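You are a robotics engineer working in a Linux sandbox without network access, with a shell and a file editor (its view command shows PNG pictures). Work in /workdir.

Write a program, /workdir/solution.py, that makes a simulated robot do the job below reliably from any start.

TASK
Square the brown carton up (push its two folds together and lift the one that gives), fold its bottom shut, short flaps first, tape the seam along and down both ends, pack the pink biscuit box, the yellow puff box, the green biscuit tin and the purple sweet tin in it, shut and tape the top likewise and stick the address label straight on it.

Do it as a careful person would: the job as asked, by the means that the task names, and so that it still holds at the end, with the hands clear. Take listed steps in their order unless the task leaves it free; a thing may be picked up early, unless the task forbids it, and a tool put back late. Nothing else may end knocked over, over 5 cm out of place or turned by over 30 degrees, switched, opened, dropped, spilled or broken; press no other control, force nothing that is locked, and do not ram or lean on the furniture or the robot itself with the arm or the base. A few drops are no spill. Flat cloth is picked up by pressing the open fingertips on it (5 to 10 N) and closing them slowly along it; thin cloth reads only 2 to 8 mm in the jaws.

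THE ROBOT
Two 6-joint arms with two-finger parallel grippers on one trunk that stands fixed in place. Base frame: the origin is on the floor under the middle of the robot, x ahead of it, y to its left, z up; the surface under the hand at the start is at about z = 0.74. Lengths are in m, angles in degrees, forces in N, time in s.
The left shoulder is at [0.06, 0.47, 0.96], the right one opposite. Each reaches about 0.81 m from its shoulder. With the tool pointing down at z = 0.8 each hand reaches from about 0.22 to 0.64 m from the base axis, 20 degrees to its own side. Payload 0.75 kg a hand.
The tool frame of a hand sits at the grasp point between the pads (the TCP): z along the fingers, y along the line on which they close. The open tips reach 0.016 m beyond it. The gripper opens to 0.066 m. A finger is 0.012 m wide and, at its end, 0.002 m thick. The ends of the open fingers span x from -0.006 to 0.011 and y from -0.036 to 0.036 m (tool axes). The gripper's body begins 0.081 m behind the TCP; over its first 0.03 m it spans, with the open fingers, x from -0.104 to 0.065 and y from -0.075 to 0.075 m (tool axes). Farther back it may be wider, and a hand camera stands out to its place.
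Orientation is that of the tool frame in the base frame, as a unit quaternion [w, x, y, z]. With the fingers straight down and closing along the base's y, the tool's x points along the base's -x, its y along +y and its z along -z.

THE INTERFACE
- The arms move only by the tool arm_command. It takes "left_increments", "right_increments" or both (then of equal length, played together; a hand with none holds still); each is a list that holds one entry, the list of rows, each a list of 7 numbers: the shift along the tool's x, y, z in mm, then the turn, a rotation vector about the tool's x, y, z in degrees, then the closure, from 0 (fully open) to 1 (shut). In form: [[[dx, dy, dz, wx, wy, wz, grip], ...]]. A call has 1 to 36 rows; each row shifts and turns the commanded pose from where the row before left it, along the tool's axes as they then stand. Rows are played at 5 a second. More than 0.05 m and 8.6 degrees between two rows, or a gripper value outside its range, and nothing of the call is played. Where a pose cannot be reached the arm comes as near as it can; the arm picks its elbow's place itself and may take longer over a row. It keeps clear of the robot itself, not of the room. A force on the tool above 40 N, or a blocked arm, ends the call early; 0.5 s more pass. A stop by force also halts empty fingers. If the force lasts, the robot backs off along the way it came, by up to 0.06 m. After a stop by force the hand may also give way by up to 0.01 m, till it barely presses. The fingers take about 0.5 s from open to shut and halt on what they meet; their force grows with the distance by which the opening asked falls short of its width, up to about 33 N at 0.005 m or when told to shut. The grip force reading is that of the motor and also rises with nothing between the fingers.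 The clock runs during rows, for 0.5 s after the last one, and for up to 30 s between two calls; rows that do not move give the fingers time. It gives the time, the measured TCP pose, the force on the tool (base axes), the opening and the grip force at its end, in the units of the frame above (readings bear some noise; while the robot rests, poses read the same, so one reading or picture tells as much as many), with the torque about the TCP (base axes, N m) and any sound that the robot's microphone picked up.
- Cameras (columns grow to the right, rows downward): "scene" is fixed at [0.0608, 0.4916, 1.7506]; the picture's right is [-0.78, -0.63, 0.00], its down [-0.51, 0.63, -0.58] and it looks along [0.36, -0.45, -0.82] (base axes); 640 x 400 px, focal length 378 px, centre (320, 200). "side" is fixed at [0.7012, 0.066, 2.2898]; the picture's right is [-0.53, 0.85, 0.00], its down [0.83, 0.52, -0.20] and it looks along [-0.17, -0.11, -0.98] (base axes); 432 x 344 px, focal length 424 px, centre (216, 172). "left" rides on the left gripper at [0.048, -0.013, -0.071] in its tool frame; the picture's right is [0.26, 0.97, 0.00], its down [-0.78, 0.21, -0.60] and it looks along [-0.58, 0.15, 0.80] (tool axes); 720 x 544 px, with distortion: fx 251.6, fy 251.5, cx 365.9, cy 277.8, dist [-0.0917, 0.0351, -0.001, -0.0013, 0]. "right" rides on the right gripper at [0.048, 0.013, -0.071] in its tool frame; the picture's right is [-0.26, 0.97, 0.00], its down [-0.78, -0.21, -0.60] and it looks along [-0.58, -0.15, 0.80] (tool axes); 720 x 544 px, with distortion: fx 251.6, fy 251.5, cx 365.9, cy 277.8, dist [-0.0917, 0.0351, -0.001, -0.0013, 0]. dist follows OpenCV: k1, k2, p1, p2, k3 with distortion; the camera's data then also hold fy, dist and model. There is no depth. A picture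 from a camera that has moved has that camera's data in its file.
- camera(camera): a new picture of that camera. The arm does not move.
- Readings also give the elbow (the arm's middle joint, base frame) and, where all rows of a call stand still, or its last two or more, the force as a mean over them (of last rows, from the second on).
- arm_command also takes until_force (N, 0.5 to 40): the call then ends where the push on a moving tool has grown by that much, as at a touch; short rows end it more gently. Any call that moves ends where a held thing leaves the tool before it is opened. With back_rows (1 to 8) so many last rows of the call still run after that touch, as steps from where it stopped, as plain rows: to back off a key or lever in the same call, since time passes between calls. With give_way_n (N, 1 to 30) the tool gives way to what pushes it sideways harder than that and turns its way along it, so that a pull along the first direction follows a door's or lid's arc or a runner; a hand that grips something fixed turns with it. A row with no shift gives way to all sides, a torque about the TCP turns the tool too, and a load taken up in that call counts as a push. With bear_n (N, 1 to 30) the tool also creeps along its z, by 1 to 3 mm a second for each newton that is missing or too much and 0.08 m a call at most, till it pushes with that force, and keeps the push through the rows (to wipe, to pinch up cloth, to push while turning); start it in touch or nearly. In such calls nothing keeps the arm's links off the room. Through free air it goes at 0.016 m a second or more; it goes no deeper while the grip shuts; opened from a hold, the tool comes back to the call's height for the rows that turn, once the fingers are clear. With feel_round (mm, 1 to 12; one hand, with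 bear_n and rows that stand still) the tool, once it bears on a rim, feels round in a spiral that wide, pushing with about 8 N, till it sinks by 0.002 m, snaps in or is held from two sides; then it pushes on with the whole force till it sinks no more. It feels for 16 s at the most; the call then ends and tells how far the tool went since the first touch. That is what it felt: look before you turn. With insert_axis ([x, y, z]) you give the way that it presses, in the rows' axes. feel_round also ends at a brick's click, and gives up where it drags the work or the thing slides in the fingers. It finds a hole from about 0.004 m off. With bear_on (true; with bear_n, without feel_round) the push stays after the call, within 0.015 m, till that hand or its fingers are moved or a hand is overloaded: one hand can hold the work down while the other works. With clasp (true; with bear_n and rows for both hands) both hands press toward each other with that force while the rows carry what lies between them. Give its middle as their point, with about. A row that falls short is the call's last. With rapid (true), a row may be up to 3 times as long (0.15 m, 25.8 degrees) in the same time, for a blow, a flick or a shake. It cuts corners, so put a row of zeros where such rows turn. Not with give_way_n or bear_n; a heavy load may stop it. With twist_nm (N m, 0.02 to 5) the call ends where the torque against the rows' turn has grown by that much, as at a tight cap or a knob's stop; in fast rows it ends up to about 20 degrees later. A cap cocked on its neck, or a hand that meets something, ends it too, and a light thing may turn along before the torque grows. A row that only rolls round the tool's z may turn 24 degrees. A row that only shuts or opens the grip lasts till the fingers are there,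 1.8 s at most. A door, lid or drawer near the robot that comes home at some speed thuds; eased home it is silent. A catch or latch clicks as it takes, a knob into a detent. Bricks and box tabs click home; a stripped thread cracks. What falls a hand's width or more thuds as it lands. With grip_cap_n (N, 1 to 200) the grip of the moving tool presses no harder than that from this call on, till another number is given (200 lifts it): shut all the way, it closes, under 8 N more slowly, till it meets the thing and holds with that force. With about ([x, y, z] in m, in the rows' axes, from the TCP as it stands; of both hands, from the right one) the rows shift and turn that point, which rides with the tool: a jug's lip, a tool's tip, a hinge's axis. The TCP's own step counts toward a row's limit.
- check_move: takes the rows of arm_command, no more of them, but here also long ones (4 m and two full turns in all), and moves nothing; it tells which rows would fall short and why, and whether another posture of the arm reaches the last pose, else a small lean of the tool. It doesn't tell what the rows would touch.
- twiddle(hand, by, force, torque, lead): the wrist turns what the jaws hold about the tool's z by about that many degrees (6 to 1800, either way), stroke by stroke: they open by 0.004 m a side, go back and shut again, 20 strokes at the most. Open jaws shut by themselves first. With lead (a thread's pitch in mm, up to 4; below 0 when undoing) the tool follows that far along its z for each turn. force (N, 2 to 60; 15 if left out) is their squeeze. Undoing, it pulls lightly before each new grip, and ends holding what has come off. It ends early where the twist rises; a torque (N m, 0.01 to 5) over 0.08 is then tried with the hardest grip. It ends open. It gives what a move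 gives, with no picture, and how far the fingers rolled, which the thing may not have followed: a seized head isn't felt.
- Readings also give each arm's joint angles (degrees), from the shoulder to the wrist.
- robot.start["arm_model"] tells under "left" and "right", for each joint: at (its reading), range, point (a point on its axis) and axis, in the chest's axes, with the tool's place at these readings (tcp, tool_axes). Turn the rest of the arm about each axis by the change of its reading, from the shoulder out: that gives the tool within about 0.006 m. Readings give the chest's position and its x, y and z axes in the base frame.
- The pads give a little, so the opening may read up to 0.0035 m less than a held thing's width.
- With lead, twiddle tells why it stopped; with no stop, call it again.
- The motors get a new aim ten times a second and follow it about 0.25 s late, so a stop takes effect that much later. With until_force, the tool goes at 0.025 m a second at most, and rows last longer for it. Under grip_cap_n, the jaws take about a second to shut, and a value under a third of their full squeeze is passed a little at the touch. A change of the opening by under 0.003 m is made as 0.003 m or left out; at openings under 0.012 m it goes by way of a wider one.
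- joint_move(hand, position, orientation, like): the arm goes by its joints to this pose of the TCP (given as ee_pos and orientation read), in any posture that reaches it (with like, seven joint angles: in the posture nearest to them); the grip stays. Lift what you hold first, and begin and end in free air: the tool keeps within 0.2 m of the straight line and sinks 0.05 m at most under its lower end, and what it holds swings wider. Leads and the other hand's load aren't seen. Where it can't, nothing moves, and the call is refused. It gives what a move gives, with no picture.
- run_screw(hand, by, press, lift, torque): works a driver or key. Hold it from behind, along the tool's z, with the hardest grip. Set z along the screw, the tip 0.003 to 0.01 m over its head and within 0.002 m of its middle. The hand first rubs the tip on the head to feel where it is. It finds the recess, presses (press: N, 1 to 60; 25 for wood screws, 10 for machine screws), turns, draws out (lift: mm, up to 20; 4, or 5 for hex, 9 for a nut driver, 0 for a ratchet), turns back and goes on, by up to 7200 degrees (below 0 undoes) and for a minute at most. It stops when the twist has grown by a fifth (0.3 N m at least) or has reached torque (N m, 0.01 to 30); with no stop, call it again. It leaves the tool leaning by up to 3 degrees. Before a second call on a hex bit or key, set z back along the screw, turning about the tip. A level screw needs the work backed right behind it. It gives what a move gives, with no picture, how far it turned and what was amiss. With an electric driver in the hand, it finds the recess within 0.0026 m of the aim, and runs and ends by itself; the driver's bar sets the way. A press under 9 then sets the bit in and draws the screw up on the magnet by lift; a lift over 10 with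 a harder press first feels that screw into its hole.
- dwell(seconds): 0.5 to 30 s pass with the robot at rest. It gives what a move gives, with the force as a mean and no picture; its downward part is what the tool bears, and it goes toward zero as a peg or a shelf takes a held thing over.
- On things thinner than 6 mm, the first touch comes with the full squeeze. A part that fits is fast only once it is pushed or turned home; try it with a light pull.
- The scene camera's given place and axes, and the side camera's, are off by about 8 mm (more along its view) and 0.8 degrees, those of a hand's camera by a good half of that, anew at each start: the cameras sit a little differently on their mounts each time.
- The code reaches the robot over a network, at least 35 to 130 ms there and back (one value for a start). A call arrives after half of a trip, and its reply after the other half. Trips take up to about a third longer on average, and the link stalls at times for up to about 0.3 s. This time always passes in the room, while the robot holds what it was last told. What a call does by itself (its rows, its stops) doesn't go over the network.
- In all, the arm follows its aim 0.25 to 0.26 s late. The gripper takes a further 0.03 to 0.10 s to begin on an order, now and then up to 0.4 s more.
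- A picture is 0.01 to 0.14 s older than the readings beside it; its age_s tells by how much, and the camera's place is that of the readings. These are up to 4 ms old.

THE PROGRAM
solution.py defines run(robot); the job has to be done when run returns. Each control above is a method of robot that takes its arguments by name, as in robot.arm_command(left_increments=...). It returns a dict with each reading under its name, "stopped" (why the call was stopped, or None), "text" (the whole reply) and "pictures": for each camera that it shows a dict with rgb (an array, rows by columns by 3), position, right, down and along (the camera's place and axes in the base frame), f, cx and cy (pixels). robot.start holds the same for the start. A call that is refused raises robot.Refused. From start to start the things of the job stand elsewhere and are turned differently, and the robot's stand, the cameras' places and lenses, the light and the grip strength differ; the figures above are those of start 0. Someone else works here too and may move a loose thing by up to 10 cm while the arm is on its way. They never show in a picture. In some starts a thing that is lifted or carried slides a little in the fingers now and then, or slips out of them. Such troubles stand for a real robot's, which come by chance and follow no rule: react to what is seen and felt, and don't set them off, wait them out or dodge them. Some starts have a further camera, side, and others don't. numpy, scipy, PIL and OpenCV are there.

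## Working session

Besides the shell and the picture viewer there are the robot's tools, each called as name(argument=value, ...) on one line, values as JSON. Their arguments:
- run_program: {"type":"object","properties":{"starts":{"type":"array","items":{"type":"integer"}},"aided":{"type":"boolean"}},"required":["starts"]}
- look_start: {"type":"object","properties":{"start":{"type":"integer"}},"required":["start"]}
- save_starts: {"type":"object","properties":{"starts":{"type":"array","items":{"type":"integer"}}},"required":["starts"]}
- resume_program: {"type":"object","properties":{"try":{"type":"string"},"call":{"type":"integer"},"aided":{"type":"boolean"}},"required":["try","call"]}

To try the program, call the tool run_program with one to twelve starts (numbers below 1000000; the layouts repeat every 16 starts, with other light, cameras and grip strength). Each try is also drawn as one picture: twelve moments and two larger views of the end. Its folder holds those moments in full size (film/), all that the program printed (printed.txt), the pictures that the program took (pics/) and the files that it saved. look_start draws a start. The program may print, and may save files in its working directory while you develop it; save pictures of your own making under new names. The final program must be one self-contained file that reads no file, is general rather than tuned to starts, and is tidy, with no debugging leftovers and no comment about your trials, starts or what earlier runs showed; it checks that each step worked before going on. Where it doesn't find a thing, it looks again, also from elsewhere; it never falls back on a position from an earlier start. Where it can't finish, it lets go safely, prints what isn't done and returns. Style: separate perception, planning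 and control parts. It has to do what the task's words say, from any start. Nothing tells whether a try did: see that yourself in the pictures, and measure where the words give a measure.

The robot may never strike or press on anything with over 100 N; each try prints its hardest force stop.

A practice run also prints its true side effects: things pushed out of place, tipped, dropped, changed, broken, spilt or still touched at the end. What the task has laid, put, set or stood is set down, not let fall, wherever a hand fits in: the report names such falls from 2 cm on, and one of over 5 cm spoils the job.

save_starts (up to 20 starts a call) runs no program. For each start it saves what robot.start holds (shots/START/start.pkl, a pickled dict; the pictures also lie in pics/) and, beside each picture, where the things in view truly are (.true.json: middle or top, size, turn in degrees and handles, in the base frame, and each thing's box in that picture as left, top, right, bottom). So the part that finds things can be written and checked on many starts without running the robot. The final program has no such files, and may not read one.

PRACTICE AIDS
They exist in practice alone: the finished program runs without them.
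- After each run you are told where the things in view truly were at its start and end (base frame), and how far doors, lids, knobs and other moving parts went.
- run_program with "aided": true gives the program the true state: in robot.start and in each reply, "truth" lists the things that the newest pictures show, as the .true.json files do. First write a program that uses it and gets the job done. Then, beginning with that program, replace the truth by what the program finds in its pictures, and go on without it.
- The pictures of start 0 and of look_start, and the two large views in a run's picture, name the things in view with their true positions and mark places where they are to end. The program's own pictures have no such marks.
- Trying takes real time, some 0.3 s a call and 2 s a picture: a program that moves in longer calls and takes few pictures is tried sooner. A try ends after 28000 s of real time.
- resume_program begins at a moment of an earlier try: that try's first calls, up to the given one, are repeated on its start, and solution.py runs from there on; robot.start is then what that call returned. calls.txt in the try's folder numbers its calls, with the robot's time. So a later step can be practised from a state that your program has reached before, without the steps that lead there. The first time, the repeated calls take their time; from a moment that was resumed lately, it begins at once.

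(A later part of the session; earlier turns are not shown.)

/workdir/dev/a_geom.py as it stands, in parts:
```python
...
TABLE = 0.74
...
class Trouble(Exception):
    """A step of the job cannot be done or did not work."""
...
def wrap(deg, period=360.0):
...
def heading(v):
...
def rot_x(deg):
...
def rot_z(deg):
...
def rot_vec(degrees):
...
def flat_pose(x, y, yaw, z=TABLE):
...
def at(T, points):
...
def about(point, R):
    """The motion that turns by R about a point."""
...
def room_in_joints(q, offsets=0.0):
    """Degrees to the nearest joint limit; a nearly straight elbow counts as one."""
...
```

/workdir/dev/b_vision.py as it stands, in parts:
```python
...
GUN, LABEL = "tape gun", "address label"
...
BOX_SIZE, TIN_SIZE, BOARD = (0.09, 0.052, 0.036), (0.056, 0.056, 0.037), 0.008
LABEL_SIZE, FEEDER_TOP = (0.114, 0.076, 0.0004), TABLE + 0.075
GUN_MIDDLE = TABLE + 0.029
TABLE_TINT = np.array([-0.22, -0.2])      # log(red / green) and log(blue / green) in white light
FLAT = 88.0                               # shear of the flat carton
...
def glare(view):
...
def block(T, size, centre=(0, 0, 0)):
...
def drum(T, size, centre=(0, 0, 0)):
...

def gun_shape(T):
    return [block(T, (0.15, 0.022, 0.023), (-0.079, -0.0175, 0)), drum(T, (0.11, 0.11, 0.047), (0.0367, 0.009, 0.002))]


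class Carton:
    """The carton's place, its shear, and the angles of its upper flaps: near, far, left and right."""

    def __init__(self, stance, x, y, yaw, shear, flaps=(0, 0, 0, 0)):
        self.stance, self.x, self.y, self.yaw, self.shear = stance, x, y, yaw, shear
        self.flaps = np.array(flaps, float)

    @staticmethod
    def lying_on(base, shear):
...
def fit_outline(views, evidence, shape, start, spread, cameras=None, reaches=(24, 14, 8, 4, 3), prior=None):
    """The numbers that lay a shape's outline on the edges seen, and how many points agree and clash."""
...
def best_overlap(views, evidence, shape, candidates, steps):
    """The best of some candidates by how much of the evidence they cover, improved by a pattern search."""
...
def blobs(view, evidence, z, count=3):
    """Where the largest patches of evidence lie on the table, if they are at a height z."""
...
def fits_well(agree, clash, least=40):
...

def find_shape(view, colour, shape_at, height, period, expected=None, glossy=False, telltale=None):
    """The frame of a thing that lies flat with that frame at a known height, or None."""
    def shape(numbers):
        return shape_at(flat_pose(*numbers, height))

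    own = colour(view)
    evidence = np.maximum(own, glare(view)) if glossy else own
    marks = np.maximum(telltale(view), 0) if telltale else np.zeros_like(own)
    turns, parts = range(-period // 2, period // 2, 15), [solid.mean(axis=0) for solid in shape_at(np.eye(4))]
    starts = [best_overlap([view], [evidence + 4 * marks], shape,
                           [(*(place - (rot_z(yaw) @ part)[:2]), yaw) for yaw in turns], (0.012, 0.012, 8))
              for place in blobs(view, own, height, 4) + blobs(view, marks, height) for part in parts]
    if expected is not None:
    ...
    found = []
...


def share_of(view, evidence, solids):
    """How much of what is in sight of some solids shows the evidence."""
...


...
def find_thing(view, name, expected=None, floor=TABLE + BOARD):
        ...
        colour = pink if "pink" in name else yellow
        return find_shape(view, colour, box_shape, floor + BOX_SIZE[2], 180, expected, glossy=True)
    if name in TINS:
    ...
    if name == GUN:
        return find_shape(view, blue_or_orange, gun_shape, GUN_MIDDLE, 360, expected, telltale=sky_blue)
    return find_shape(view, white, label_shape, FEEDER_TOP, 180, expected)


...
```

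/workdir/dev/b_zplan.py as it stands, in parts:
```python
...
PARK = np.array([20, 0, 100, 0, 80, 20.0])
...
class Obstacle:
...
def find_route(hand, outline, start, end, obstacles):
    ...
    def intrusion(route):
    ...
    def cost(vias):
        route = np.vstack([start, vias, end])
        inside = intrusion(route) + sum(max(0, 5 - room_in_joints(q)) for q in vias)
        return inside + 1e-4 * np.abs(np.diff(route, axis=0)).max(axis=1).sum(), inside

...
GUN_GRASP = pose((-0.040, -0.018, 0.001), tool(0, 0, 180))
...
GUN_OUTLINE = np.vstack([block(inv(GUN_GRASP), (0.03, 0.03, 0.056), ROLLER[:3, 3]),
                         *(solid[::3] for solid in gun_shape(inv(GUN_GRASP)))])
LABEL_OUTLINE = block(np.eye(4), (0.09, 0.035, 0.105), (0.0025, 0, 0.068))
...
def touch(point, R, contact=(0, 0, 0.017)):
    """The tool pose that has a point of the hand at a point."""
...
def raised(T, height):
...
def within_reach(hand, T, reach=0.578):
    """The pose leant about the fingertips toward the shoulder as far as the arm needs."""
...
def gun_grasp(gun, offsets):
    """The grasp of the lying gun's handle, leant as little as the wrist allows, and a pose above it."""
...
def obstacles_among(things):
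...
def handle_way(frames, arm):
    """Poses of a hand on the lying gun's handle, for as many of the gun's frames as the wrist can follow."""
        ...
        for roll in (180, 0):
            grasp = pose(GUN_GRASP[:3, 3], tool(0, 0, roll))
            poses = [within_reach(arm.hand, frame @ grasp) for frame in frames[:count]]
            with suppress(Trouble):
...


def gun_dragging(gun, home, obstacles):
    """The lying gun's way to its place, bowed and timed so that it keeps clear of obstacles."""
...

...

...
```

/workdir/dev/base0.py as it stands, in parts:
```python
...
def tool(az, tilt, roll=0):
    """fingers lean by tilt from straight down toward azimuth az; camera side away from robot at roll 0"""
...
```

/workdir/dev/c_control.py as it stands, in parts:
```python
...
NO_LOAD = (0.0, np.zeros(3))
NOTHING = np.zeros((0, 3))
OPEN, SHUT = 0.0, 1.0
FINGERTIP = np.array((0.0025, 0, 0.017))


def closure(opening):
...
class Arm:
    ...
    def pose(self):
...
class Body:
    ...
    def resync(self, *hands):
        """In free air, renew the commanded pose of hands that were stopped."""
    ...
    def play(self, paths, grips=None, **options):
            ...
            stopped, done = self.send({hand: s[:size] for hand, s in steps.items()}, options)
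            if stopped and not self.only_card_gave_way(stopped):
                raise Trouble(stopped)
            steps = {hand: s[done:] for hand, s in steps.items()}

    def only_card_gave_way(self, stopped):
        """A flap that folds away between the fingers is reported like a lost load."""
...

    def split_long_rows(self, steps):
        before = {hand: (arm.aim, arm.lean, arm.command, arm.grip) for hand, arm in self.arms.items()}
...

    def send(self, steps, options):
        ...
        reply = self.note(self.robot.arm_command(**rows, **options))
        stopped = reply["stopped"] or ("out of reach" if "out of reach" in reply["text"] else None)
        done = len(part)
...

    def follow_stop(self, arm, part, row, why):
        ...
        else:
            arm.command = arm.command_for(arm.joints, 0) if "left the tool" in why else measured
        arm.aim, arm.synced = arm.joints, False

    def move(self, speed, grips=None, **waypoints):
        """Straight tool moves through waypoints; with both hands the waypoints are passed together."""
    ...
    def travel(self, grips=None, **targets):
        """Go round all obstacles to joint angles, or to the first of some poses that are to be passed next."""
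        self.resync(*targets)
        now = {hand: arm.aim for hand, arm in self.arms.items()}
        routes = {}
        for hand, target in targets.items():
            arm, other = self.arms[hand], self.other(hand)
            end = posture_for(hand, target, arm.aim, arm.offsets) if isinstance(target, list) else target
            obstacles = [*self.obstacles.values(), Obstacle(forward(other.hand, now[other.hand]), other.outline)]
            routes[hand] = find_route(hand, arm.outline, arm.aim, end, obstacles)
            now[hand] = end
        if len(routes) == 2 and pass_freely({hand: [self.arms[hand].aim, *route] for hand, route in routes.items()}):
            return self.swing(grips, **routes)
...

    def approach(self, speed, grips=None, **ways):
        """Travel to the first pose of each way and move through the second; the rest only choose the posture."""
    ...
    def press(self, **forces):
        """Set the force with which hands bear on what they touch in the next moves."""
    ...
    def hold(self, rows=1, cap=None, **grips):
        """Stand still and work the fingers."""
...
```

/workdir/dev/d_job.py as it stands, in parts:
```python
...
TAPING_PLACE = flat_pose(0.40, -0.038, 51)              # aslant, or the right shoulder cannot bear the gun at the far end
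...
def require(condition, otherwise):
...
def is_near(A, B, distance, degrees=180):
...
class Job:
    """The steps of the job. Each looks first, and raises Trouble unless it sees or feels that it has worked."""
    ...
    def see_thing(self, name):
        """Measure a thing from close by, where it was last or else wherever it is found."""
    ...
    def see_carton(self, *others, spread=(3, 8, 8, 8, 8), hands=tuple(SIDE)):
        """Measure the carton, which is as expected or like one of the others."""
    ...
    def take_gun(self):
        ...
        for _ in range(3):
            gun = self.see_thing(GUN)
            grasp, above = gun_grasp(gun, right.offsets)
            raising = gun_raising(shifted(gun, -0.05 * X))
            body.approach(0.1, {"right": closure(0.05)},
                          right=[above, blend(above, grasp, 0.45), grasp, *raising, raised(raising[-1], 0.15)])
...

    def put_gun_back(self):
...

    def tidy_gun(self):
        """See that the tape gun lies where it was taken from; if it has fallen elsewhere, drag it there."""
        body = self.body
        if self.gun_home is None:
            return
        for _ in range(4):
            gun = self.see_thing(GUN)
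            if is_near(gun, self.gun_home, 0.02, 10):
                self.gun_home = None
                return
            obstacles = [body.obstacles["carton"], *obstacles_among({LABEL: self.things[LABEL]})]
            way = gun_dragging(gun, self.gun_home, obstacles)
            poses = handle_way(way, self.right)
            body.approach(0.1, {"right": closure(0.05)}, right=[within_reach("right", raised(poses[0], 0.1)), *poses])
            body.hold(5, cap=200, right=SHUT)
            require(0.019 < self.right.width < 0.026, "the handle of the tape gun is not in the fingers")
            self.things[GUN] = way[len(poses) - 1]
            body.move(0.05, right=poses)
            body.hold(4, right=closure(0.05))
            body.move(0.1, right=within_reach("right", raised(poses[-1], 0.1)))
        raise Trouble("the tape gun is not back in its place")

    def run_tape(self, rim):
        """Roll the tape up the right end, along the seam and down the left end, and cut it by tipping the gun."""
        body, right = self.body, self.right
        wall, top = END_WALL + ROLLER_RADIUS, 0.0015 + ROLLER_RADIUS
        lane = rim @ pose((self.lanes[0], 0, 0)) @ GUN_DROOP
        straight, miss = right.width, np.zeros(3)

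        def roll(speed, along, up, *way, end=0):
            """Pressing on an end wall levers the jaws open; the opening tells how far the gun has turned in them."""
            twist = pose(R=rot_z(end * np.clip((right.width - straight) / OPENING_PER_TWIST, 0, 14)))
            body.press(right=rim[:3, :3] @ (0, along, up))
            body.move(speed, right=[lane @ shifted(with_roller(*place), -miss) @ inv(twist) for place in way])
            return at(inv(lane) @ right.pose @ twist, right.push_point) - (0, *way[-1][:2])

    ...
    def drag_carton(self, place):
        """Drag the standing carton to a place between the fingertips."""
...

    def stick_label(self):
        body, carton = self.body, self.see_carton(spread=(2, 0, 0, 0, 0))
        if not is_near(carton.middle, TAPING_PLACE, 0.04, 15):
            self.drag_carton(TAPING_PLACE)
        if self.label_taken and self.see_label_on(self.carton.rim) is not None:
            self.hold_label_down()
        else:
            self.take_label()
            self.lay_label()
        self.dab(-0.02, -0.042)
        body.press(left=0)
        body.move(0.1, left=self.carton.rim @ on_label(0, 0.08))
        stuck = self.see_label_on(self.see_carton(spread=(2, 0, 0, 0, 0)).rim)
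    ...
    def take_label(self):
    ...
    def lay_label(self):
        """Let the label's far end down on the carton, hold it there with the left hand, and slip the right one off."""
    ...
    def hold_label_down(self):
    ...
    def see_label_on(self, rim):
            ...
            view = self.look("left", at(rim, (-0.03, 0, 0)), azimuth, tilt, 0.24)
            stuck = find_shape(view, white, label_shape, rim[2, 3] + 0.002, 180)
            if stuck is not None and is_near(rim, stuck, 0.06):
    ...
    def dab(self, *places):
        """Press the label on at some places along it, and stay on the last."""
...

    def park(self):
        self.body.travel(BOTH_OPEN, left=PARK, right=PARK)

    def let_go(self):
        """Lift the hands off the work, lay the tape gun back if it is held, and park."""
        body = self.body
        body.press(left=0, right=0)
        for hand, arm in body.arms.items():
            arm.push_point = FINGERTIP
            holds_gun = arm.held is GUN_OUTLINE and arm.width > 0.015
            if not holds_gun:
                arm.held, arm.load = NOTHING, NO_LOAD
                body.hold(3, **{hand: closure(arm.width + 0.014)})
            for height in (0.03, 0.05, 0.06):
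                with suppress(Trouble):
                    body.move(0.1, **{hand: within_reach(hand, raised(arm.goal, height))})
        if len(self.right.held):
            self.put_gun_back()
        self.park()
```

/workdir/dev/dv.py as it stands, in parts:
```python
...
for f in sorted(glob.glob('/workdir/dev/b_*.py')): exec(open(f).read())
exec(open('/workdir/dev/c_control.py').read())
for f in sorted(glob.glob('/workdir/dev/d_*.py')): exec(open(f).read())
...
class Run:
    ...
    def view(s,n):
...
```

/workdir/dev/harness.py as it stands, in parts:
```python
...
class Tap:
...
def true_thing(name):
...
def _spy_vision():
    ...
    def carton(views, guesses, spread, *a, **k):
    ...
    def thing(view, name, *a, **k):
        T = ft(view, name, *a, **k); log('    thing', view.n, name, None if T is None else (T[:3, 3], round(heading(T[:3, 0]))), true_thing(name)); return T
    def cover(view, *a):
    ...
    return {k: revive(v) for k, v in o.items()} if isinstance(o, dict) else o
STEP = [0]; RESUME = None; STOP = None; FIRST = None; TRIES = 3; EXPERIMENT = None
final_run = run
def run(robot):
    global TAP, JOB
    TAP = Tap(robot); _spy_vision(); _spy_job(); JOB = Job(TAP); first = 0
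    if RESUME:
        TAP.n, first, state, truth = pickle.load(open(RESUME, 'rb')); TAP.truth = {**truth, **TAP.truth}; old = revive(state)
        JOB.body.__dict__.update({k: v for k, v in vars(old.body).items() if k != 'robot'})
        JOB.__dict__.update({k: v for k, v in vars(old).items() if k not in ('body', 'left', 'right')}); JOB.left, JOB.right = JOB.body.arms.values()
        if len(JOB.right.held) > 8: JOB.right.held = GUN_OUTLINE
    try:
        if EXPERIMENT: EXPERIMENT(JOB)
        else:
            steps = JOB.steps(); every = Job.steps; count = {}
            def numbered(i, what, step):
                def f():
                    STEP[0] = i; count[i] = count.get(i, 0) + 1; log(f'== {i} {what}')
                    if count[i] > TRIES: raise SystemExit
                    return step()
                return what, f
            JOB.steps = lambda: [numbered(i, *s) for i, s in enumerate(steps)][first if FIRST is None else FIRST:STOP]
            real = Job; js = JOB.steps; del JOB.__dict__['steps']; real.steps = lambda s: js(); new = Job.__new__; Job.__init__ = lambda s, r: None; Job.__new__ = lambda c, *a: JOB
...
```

View /workdir/v/a.png

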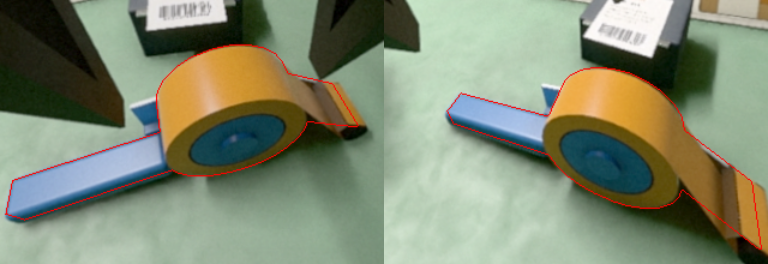

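```bash
cd /workdir/dev; for s in 129 137 140; do grep -B1 -A9 "TROUBLE.*left hand): the held" ../runs/111_start$s/log.txt | grep -E "thing|  l p" | sed -E 's/ +/ /g; s/array//' | cut -c1-125; done; python3 - <<'E'
s=open('b_vision.py').read()
a=s.index("def gun_shape(T):"); b=s.index("class Carton:")
s=s[:a]+'''def gun_shape(T):
    """The handle and the roll; the tape that runs to the nose shows only while the gun stands on edge."""
    tape = [block(T @ pose((0.109, -0.011, 0.002), rot_z(-43)), (0.07, 0.002, 0.047))] if is_on_edge(T) else []
    return [block(T, (0.149, 0.0215, 0.026), (-0.079, -0.0175, 0)), drum(T, (0.11, 0.11, 0.047), (0.035, 0.01, 0.002)),
            *tape]


def is_on_edge(T):
    return abs(T[2, 2]) < 0.5


'''+s[b:]
s=s.replace("GUN_MIDDLE = TABLE + 0.029\n","""GUN_LYING, GUN_OVERTURNED = (pose((TABLE + 0.029) * Z, rot_x(roll)) for roll in (0, 180))
GUN_ON_EDGE = pose((TABLE + 0.046) * Z, rot_x(90) @ rot_z(7)), pose((TABLE + 0.051) * Z, rot_x(-90) @ rot_z(-22))
""")
a=s.index("def find_shape("); b=s.index("def share_of(")
s=s[:a]+'''def find_shape(view, colour, shape_at, rests, period, expected=None, glossy=False, telltale=None):
    """The frame of a thing that rests in one of some ways, each given as its frame at no shift and turn; or None."""
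    own = colour(view)
    evidence = np.maximum(own, glare(view)) if glossy else own
    marks = np.maximum(telltale(view), 0) if telltale else np.zeros_like(own)
    turns, found = range(-period // 2, period // 2, 15), []
    for rest in rests:
        def shape(numbers):
            return shape_at(flat_pose(*numbers, 0) @ rest)

        places = blobs(view, own, rest[2, 3], 4) + blobs(view, marks, rest[2, 3])
        starts = [best_overlap([view], [evidence + 4 * marks], shape,
                               [(*(place - (rot_z(yaw) @ part.mean(axis=0))[:2]), yaw) for yaw in turns], (0.012, 0.012, 8))
                  for place in places for part in shape_at(rest)[:2]]
        if expected is not None:
            starts.append((*expected[:2, 3], heading(expected[:3, 0])))
        for start in starts:
            (x, y, yaw), agree, clash = fit_outline([view], [evidence], shape, start, (0.01, 0.01, 8),
                                                    reaches=(20, 12, 8, 4, 3))
            if fits_well(agree, clash, 25) and all(share_of(view, own, [solid]) > 0.2 for solid in shape((x, y, yaw))):
                found.append((agree - 2 * clash + 8 * (rest is rests[0]), flat_pose(x, y, wrap(yaw, period), 0) @ rest))
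    return max(found, key=lambda entry: entry[0])[1] if found else None


'''+s[b:]
s=s.replace("find_shape(view, colour, box_shape, floor + BOX_SIZE[2], 180,","find_shape(view, colour, box_shape, [pose((floor + BOX_SIZE[2]) * Z)], 180,")
s=s.replace("""        return find_shape(view, blue_or_orange, gun_shape, GUN_MIDDLE, 360, expected, telltale=sky_blue)""","""        rests = (GUN_LYING, GUN_OVERTURNED, *GUN_ON_EDGE)
        return find_shape(view, blue_or_orange, gun_shape, rests, 360, expected, telltale=sky_blue)""")
s=s.replace("label_shape, FEEDER_TOP, 180, expected)","label_shape, [pose(FEEDER_TOP * Z)], 180, expected)")
open('b_vision.py','w').write(s)

s=open('b_zplan.py').read()
s=s.replace("""        inside = intrusion(route) + sum(max(0, 5 - room_in_joints(q)) for q in vias)""","""        inside = intrusion(route) + sum(max(0, 5 - room_in_joints(q), 15 - abs(q[4])) for q in vias)""")
s=s.replace("""            grasp = pose(GUN_GRASP[:3, 3], tool(0, 0, roll))
""","""            grasp = pose(GUN_GRASP[:3, 3], tool(0, 180 * (frames[0][2, 2] < 0), roll))
""")
s=s.replace('''def gun_dragging(''','''def gun_rolling(overturned):
    """The overturned gun's way up onto the rim of its roll."""
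    rim = at(overturned, (0.035, 0.065, 0.027))
    return [about(rim, rot_vec(overturned[:3, 0] * angle)) @ overturned for angle in np.linspace(0, 84, 8)]


def gun_tipping(gun):
    """Fingertip poses that push the gun, as it stands on edge, over onto the side that it belongs on."""
    hub = at(gun, (0.035, 0.01, 0))
    return [within_reach("right", touch(hub + gun[:3, 2] * off + up * Z, tool(0, 10), FINGERTIP))
            for off, up in ((0.05, 0.12), (0.045, 0.036), (-0.04, 0.036), (-0.04, 0.12))]


def gun_dragging(''')
open('b_zplan.py','w').write(s)

s=open('c_control.py').read()
s=s.replace('''        """Go round all obstacles to joint angles, or to the first of some poses that are to be passed next."""
        self.resync(*targets)
''','''        """Go round all obstacles to joint angles, or to the first of some poses that are to be passed next."""
        for attempts_left in (2, 1, 0):
            try:
                return self.follow_routes(grips, targets)
            except Trouble as trouble:
                if str(trouble) != FELL_SHORT or not attempts_left:
                    raise

    def follow_routes(self, grips, targets):
        self.resync(*targets)
''')
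s=s.replace('''("out of reach" if "out of reach" in reply["text"] else None)''','''(FELL_SHORT if FELL_SHORT in reply["text"] else None)''')
s=s.replace('''OPEN, SHUT = 0.0, 1.0
''','''OPEN, SHUT = 0.0, 1.0
FELL_SHORT, SLIPPED = "out of reach", "left the tool"
''')
s=s.replace('''            if stopped and not self.only_card_gave_way(stopped):
                raise Trouble(stopped)
''','''            if stopped and (SLIPPED not in stopped or self.drop_loads(stopped)):
                raise Trouble(stopped)
''')
a=s.index("    def only_card_gave_way"); b=s.index("    def split_long_rows")
s=s[:a]+'''    def drop_loads(self, stopped):
        """Note which loads have slipped out. There may be none: a flap that folds away is reported the same way."""
        emptied = [arm for arm in self.arms.values() if len(arm.held) and f"{arm.hand} hand" in stopped]
        for arm in emptied:
            arm.held, arm.load = NOTHING, NO_LOAD
        return emptied

'''+s[b:]
s=s.replace('''if "left the tool" in why else measured''','''if SLIPPED in why else measured''')
open('c_control.py','w').write(s)

s=open('d_job.py').read()
a=s.index("    def tidy_gun(self):"); b=s.index("    def run_tape(")
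s=s[:a]+'''    def tidy_gun(self):
        """See that the tape gun lies as and where it was taken; if it has fallen otherwise, put that right."""
        if self.gun_home is None:
            return
        turning_place = flat_pose(self.gun_home[0, 3] - 0.04, -0.38, 10, 0) @ GUN_OVERTURNED
        for _ in range(8):
            gun = self.see_thing(GUN)
            place = self.gun_home if gun[2, 2] > 0 else turning_place
            if is_on_edge(gun):
                way = gun_tipping(gun)
                self.body.approach(0.1, {"right": closure(0.002)}, right=way)
                self.body.move(0.05, right=way[2:])
            elif not is_near(gun, place, 0.02, 10):
                obstacles = [self.body.obstacles["carton"], *obstacles_among({LABEL: self.things[LABEL]})]
                self.lead_gun(gun_dragging(gun, place, obstacles))
            elif place is turning_place:
                self.lead_gun(gun_rolling(gun))
            else:
                self.gun_home = None
                return
        raise Trouble("the tape gun is not back in its place")

    def lead_gun(self, way):
        """Take the lying gun by its handle and lead it along the table."""
        body, poses = self.body, handle_way(way, self.right)
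        body.approach(0.1, {"right": closure(0.05)}, right=[within_reach("right", raised(poses[0], 0.1)), *poses])
        body.hold(5, cap=200, right=SHUT)
        require(0.019 < self.right.width < 0.026, "the handle of the tape gun is not in the fingers")
        self.things[GUN] = way[len(poses) - 1]
        body.move(0.05, right=poses)
        body.hold(4, right=closure(0.06))
        clear = poses[-1] @ pose(-0.06 * Z)
        body.move(0.1, right=[within_reach("right", T) for T in (clear, raised(clear, 0.06))])

'''+s[b:]
s=s.replace("""            gun = self.see_thing(GUN)
            grasp, above = gun_grasp(gun, right.offsets)
""","""            gun = self.see_thing(GUN)
            require(gun[2, 2] > 0.5, "the tape gun does not lie on its proper side")
            grasp, above = gun_grasp(gun, right.offsets)
""")
s=s.replace("label_shape, rim[2, 3] + 0.002, 180)","label_shape, [pose((rim[2, 3] + 0.002) * Z)], 180)")
a=s.index("    def stick_label(self):"); b=s.index("        self.dab(-0.02, -0.042)")
s=s[:a]+'''    def stick_label(self):
        body = self.body
        if not len(self.right.held):
            if not is_near(self.see_carton(spread=(2, 0, 0, 0, 0)).middle, TAPING_PLACE, 0.04, 15):
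                self.drag_carton(TAPING_PLACE)
            if not self.label_taken or self.see_label_on(self.carton.rim) is None:
                self.take_label()
        if len(self.right.held):
            self.lay_label()
        else:
            self.hold_label_down()
'''+s[b:]
a=s.index("    def park(self):")
s=s[:a]+'''    def park(self):
        self.body.travel({hand: OPEN for hand, arm in self.body.arms.items() if not len(arm.held)}, left=PARK, right=PARK)

    def let_go(self, for_good):
        """Lift the hands off the work, lay the tape gun back if it is held, and park. The label is kept for a new try."""
        body = self.body
        body.press(left=0, right=0)
        for hand, arm in body.arms.items():
            arm.push_point = FINGERTIP
            if not (arm.held is GUN_OUTLINE and arm.width > 0.015 or arm.held is LABEL_OUTLINE and not for_good):
                arm.held, arm.load = NOTHING, NO_LOAD
                body.hold(3, **{hand: closure(arm.width + 0.014)})
            for height in (0.03, 0.05, 0.06):
                with suppress(Trouble):
                    body.move(0.1, **{hand: within_reach(hand, raised(arm.goal, height))})
        if self.right.held is GUN_OUTLINE:
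            self.put_gun_back()
        self.park()
'''
open('d_job.py','w').write(s)
open('z_run.py','w').write('''

def run(robot):
    job = Job(robot)
    steps = job.steps()
    for number, (what, step) in enumerate(steps):
        for tries_left in (3, 2, 1, 0):
            try:
                step()
                break
            except (Trouble, robot.Refused) as trouble:
                print(f"Trouble in trying to {what}: {trouble}")
                with suppress(Trouble, robot.Refused):
                    job.let_go(for_good=not tries_left)
        else:
            print("Not done:", "; ".join(what for what, _ in steps[number:]))
            return
    print("The carton is packed, taped and labelled.")
''')
h=open('harness.py').read()
h=h.replace("TRIES = 3","TRIES = 4").replace("(T[:3, 3], round(heading(T[:3, 0]))), true_thing(name))","(T[:3, 3], round(heading(T[:3, 0])), T[2, 1:3].round().astype(int).tolist()), true_thing(name))").replace("        if len(JOB.right.held) > 8: JOB.right.held = GUN_OUTLINE","        if len(JOB.right.held): JOB.right.held = GUN_OUTLINE if len(JOB.right.held) > 8 else LABEL_OUTLINE")
open('harness.py','w').write(h)
E
cat > q13.py <<'E'
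exec(open('dv.py').read())
import time
bad=0;N=0;t0=time.time()
for r in sys.argv[1:]:
  R=Run(r)
  for l in open(R.d+'log.txt'):
    if 'thing' in l and 'tape gun' in l:
        n=int(l.split()[1]); t=R.vs[n]['truth'].get('blue tape gun'); T=find_thing(R.view(n),GUN); N+=1
        if t is None: continue
        if T is None or t['tilt']>5 or T[2,2]<0.5 or np.linalg.norm(T[:2,3]-t['centre'][:2])>0.012: print(r[-3:],n,None if T is None else (T[:3,3],round(heading(T[:3,0])),T[2,1:3].round()),t['centre'],t['yaw'],t['tilt'])
print(N,(time.time()-t0)/N)
E
python3 q13.py 111_start131 111_start128 111_start129 111_start133 111_start135 111_start141 108_start125 108_start122 108_start15
```

```text
 ! 380 616.2 stopped in row 6 (left hand): the held thing left the tool; the commanded pose is now the measured one
 TROUBLE 380 stopped in row 6 (left hand): the held thing left the tool; the commanded pose is now the measured one [('pack',
 380 l p [0.459 0.245 0.881] err [0. 0. 0.] F [-0.2, -0.8, -0.7] w 0.0277
 thing 394 yellow puff box (([0.471, 0.288, 0.784]), -17) true [0.463, 0.291, 0.766] yaw 163.0 tilt 0
 thing 398 yellow puff box (([0.472, 0.288, 0.784]), -17) true [0.463, 0.291, 0.766] yaw 163.0 tilt 0
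 ! 344 544.1 stopped in row 8 (left hand): the held thing left the tool; the commanded pose is now the measured one
 TROUBLE 344 stopped in row 8 (left hand): the held thing left the tool; the commanded pose is now the measured one [('pack',
 344 l p [0.424 0.348 0.887] err [0. 0. 0.] F [0.2, 0.0, -3.1] w 0.0338
 thing 358 pink biscuit box (([0.433, 0.416, 0.784]), -10) true [0.432, 0.414, 0.766] yaw 169.0 tilt 0
 thing 362 pink biscuit box (([0.435, 0.415, 0.784]), -10) true [0.432, 0.414, 0.766] yaw 169.0 tilt 0
 ! 378 610.9 stopped in row 7 (left hand): the held thing left the tool; the commanded pose is now the measured one
 TROUBLE 378 stopped in row 7 (left hand): the held thing left the tool; the commanded pose is now the measured one [('pack',
 378 l p [0.397 0.253 0.894] err [0. 0. 0.] F [-0.1, -1.4, 0.9] w 0.0384
 thing 392 green biscuit tin (([0.399, 0.293, 0.785]), 0) true [0.401, 0.294, 0.766] yaw -39.0 tilt 0
 thing 396 green biscuit tin (([0.368, 0.376, 0.785]), 0) true [0.369, 0.379, 0.766] yaw -42.0 tilt 0
 thing 401 green biscuit tin (([0.368, 0.379, 0.785]), 0) true [0.369, 0.379, 0.766] yaw -42.0 tilt 0
131 264 (array([ 0.523, -0.393,  0.786]), -89, array([1., 0.])) [0.514, -0.398, 0.786] -90.0 90
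131 267 (array([ 0.522, -0.392,  0.786]), -89, array([1., 0.])) [0.514, -0.398, 0.786] -90.0 90
131 270 (array([ 0.523, -0.395,  0.786]), -89, array([1., 0.])) [0.514, -0.398, 0.786] -90.0 90
131 273 (array([ 0.523, -0.393,  0.786]), -89, array([1., 0.])) [0.514, -0.398, 0.786] -90.0 90
131 276 (array([ 0.522, -0.392,  0.786]), -89, array([1., 0.])) [0.514, -0.398, 0.786] -90.0 90
131 279 (array([ 0.519, -0.394,  0.786]), -89, array([1., 0.])) [0.514, -0.398, 0.786] -90.0 90
131 282 (array([ 0.521, -0.395,  0.786]), -89, array([1., 0.])) [0.514, -0.398, 0.786] -90.0 90
131 285 (array([ 0.523, -0.394,  0.786]), -89, array([1., 0.])) [0.514, -0.398, 0.786] -90.0 90
131 285 (array([ 0.523, -0.394,  0.786]), -89, array([1., 0.])) [0.514, -0.398, 0.786] -90.0 90
131 297 (array([ 0.523, -0.393,  0.786]), -89, array([1., 0.])) [0.514, -0.398, 0.786] -90.0 90
131 300 (array([ 0.522, -0.392,  0.786]), -89, array([1., 0.])) [0.514, -0.398, 0.786] -90.0 90
131 303 (array([ 0.522, -0.395,  0.786]), -89, array([1., 0.])) [0.514, -0.398, 0.786] -90.0 90
125 606 None [0.51, -0.322, 0.769] -87.0 0
67 0.8357111375723312
```

```bash
cd /workdir/dev; ./mk 'RESUME="/workdir/runs/111_start131/state_261.pkl"; STOP=7'
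```

```text
(no output)
```

resume_program(try="111_start131", call=261, aided=true)

```text
start 131: the program ran to its end; ended at 548 s after 139 calls; force stops 1, the hardest at 47 N; side effects: none; picture: runs/112_start131/film.png
truly, at the start (base frame, m): brown carton middle [0.458, 0.082, 0.742], turned -90.0 degrees; pink biscuit box middle [0.492, 0.305, 0.766], turned 55.0 degrees; brown carton inside top [0.416, 0.082, 0.818], turned -90.0 degrees; yellow puff box middle [0.414, 0.36, 0.766], turned 55.0 degrees; green biscuit tin middle [0.555, 0.393, 0.766], turned 55.0 degrees; purple sweet tin middle [0.477, 0.448, 0.766], turned 55.0 degrees; address label middle [0.666, -0.426, 0.815], turned -98.0 degrees; brown carton back bottom flap middle [0.372, -0.068, 0.751], turned to 0.0 degrees (shut 90.0, open 0.0); brown carton back wall middle [0.458, -0.068, 0.751], turned to 178.0 degrees (shut 90.0, open 0.0); order board middle [0.479, 0.369, 0.744], turned 55.0 degrees; brown carton front bottom flap middle [0.372, 0.082, 0.742], turned to 0.0 degrees (shut 90.0, open 0.0); brown carton left bottom flap middle [0.376, 0.117, 0.748], turned to 0.0 degrees (shut 90.0, open 0.0); brown carton back top flap middle [0.544, -0.068, 0.751], turned to 0.0 degrees (shut 90.0, open 0.0); brown carton left wall middle [0.458, 0.117, 0.748], turned to 2.0 degrees (shut 90.0, open 0.0); brown carton front top flap middle [0.545, 0.082, 0.742], turned to 0.0 degrees (shut 90.0, open 0.0); brown carton left top flap middle [0.541, 0.117, 0.748], turned to 0.0 degrees (shut 90.0, open 0.0)
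truly, at the end (base frame, m): brown carton middle [0.355, -0.114, 0.864], turned -34.0 degrees; pink biscuit box middle [0.492, 0.305, 0.766], turned 55.0 degrees; yellow puff box middle [0.414, 0.36, 0.766], turned 55.0 degrees; green biscuit tin middle [0.555, 0.393, 0.766], turned 55.0 degrees; purple sweet tin middle [0.477, 0.448, 0.766], turned 55.0 degrees; address label middle [0.68, -0.427, 0.834], turned -98.0 degrees; brown carton front bottom flap middle [0.372, -0.089, 0.935], turned to 53.4 degrees (shut 90.0, open 0.0); order board middle [0.479, 0.369, 0.744], turned 55.0 degrees; brown carton right bottom flap middle [0.463, -0.093, 0.902], turned to 99.1 degrees (shut 90.0, open 0.0); blue tape gun middle [0.592, -0.363, 0.788], turned -93.0 degrees; brown carton right wall middle [0.493, -0.115, 0.864], turned to 87.4 degrees (shut 90.0, open 0.0); brown carton front top flap middle [0.355, -0.114, 0.778], turned to 0.9 degrees (shut 90.0, open 0.0); brown carton right top flap middle [0.493, -0.115, 0.782], turned to -0.0 degrees (shut 90.0, open 0.0); brown carton back bottom flap middle [0.429, -0.016, 0.935], turned to 53.4 degrees (shut 90.0, open 0.0); brown carton left bottom flap middle [0.338, -0.012, 0.902], turned to 99.5 degrees (shut 90.0, open 0.0); brown carton back wall middle [0.446, 0.009, 0.864], turned to 92.6 degrees (shut 90.0, open 0.0)
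truly, parts that move: brown carton back bottom flap turns from 90 (shut) to 0 (open) degrees: 0 at the start, 0 to 90.5 on the way, 53.4 at the end; brown carton back wall turns from 90 (shut) to 0 (open) degrees: 178 at the start, 45 to 178 on the way, 92.6 at the end; brown carton front bottom flap turns from 90 (shut) to 0 (open) degrees: 0 at the start, 0 to 90.6 on the way, 53.4 at the end; brown carton left bottom flap turns from 90 (shut) to 0 (open) degrees: 0 at the start, -0.1 to 170.9 on the way, 99.5 at the end; brown carton back top flap turns from 90 (shut) to 0 (open) degrees: 0 at the start, -0.1 to 2.7 on the way, 0.8 at the end; brown carton left wall turns from 90 (shut) to 0 (open) degrees: 2 at the start, 2 to 135 on the way, 87.4 at the end; brown carton front top flap turns from 90 (shut) to 0 (open) degrees: 0 at the start, -0.2 to 2.1 on the way, 0.9 at the end; brown carton left top flap turns from 90 (shut) to 0 (open) degrees: 0 at the start, 0 to 0 on the way, 0 at the end
Trouble in trying to tape the bottom: stopped in row 8 (right hand): the force on the tool passed its limit at 47 N (the readings are from after the stop); the commanded pose is now the measured one
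Trouble in trying to tape the bottom: the tape gun is not seen
Trouble in trying to tape the bottom: the tape gun is not seen
Trouble in trying to tape the bottom: the tape gun is not seen
Not done: tape the bottom
```

```bash
cd /workdir/dev; W=130 ./lg | grep -v "^ tape\|heard: rip\|^ carton"; grep -n "> take_gun" ../runs/111_start128/log.txt ../runs/111_start133/log.txt
```

```text
112_start131/
== 6 tape the bottom
 > tape_seam call 261 t=374
 > tidy_gun call 261 t=374
 thing 264 tape gun (([ 0.523, -0.393, 0.786]), -89, [1, 0]) true [0.514, -0.398, 0.786] yaw -90.0 tilt 90
 thing 270 tape gun (([ 0.583, -0.385, 0.786]), -70, [1, 0]) true [0.573, -0.391, 0.786] yaw -72.0 tilt 90
 ! 273 391.2 stopped in row 8 (right hand): the force on the tool passed its limit at 47 N (the readings are from after the stop)
 TROUBLE 273 stopped in row 8 (right hand): the force on the tool passed its limit at 47 N (the readings are from after the stop)
 273 l p [0.394 0.347 1.017] err [-0.4 -1.7 9.3] F [0.8, -0.6, 0.4] w 0.0659
 273 r p [ 0.595 -0.406 0.855] err [0. 0. 0.] F [1.5, 0.8, 6.8] w 0.0021
 > let_go call 273 t=391
 > park call 281 t=401
== 6 tape the bottom
 > tape_seam call 283 t=403
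 > tidy_gun call 283 t=403
 thing 286 tape gun None true [0.592, -0.363, 0.788] yaw -93.0 tilt 52
 thing 289 tape gun None true [0.592, -0.363, 0.788] yaw -93.0 tilt 52
 thing 292 tape gun None true [0.592, -0.363, 0.788] yaw -93.0 tilt 52
 thing 295 tape gun None true [0.592, -0.363, 0.788] yaw -93.0 tilt 52
 thing 298 tape gun None true [0.592, -0.363, 0.788] yaw -93.0 tilt 52
 thing 301 tape gun None true [0.592, -0.363, 0.788] yaw -93.0 tilt 52
 thing 304 tape gun (([ 0.588, -0.354, 0.786]), -91, [1, 0]) true [0.592, -0.363, 0.788] yaw -93.0 tilt 52
 thing 307 tape gun None true [0.592, -0.363, 0.788] yaw -93.0 tilt 52
 thing 310 tape gun None true [0.592, -0.363, 0.788] yaw -93.0 tilt 52
 thing 313 tape gun None true [0.592, -0.363, 0.788] yaw -93.0 tilt 52
 thing 316 tape gun None true [0.592, -0.363, 0.788] yaw -93.0 tilt 52
 TROUBLE 316 the tape gun is not seen [('tidy_gun', 1690), ('see_thing', 1430)]
 316 l p [0.393 0.347 1.015] err [-1.3 -1.3 6.9] F [0.3, 0.3, 0.6] w 0.0659
 316 r p [ 0.487 -0.411 1.007] err [ 0.9 2. -0.2] F [5.4, 0.8, 0.9] w 0.0659
 > let_go call 316 t=444
 > park call 324 t=454
== 6 tape the bottom
 > tape_seam call 325 t=456
 > tidy_gun call 325 t=456
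 thing 328 tape gun None true [0.592, -0.363, 0.788] yaw -93.0 tilt 52
 thing 331 tape gun None true [0.592, -0.363, 0.788] yaw -93.0 tilt 52
 thing 334 tape gun None true [0.592, -0.363, 0.788] yaw -93.0 tilt 52
 thing 337 tape gun None true [0.592, -0.363, 0.788] yaw -93.0 tilt 52
 thing 340 tape gun None true [0.592, -0.363, 0.788] yaw -93.0 tilt 52
 thing 343 tape gun None true [0.592, -0.363, 0.788] yaw -93.0 tilt 52
 thing 346 tape gun (([ 0.588, -0.355, 0.786]), -91, [1, 0]) true [0.592, -0.363, 0.788] yaw -93.0 tilt 52
 thing 349 tape gun None true [0.592, -0.363, 0.788] yaw -93.0 tilt 52
 thing 352 tape gun None true [0.592, -0.363, 0.788] yaw -93.0 tilt 52
 thing 355 tape gun None true [0.592, -0.363, 0.788] yaw -93.0 tilt 52
 thing 358 tape gun None true [0.592, -0.363, 0.788] yaw -93.0 tilt 52
 TROUBLE 358 the tape gun is not seen [('tidy_gun', 1690), ('see_thing', 1430)]
 358 l p [0.397 0.347 1.015] err [ 3.2 -1.4 6.8] F [0.7, 0.7, -0.7] w 0.0659
 358 r p [ 0.488 -0.412 1.007] err [ 2.3 1.1 -0.8] F [5.6, 1.2, 1.0] w 0.0659
 > let_go call 358 t=496
 > park call 366 t=506
== 6 tape the bottom
 > tape_seam call 367 t=508
 > tidy_gun call 367 t=508
 thing 370 tape gun None true [0.592, -0.363, 0.788] yaw -93.0 tilt 52
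 thing 373 tape gun None true [0.592, -0.363, 0.788] yaw -93.0 tilt 52
 thing 376 tape gun None true [0.592, -0.363, 0.788] yaw -93.0 tilt 52
 thing 379 tape gun None true [0.592, -0.363, 0.788] yaw -93.0 tilt 52
 thing 382 tape gun None true [0.592, -0.363, 0.788] yaw -93.0 tilt 52
 thing 385 tape gun None true [0.592, -0.363, 0.788] yaw -93.0 tilt 52
 thing 388 tape gun None true [0.592, -0.363, 0.788] yaw -93.0 tilt 52
 thing 391 tape gun None true [0.592, -0.363, 0.788] yaw -93.0 tilt 52
 TROUBLE 391 the tape gun is not seen [('tidy_gun', 1690), ('see_thing', 1430)]
 391 l p [0.394 0.346 1.011] err [ 0.4 -2.5 2.9] F [1.1, -1.3, -0.5] w 0.0659
 391 r p [ 0.488 -0.414 1.006] err [ 2.3 -0.4 -1.8] F [0.1, -0.3, 2.5] w 0.0659
 > let_go call 391 t=536
 > park call 399 t=547
end 400 548.2 mid [ 0.4 -0.053 0.864] yaw 56.0 tilt 90 bbf=53 fbf=53 lbf=100 lw=87 rbf~99 
label 26.0 [-175. -440. -78.] gun true [0.592, -0.363, 0.788] yaw -93.0 tilt 52
../runs/111_start128/log.txt:38:  > take_gun  call 235 t=354
../runs/111_start128/log.txt:102:  > take_gun  call 435 t=725
../runs/111_start133/log.txt:36:  > take_gun  call 234 t=349
../runs/111_start133/log.txt:101:  > take_gun  call 438 t=729
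```

```bash
cd /workdir/dev; wc -l *.py | tail -40; cat mk; ls /workdir/runs | tail -15
```

```text
    29 e4.py
    13 e5.py
    27 e6.py
    10 e7.py
    19 e8.py
    33 e9.py
    19 fr.py
    17 fr2.py
   136 harness.py
    21 mont.py
     2 mv.py
    19 q1.py
     9 q10.py
     7 q11.py
    18 q12.py
    11 q13.py
     9 q2.py
    18 q3.py
     6 q4.py
    14 q5.py
    13 q6.py
     8 q7.py
    11 q8.py
     7 q9.py
    11 stiff.py
     8 t.py
    28 t1.py
     4 t2.py
     9 t3.py
    26 x1.py
    24 x2.py
    22 x3.py
    21 x4.py
    13 x5.py
    25 x6.py
    29 x7.py
    28 x8.py
     6 x9.py
    18 z_run.py
  3324 total
#!/bin/bash
# ./mk 'python lines' : dev build ; ./mk final : final build
cd /workdir/dev
if [ "$1" = final ]; then cat a_geom.py b_vision.py b_zplan.py c_control.py d_job.py z_run.py > ../solution.py
else cat a_geom.py b_vision.py b_zplan.py c_control.py d_job.py z_run.py harness.py > ../solution.py; if [ -f "$1" ]; then cat $1 >> ../solution.py; else echo "$1" >> ../solution.py; fi; fi
python3 -m py_compile ../solution.py
108_start15
109_start117
110_start125
111_start128
111_start129
111_start130
111_start131
111_start132
111_start133
111_start135
111_start137
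111_start140
111_start141
112_start131
dry
```

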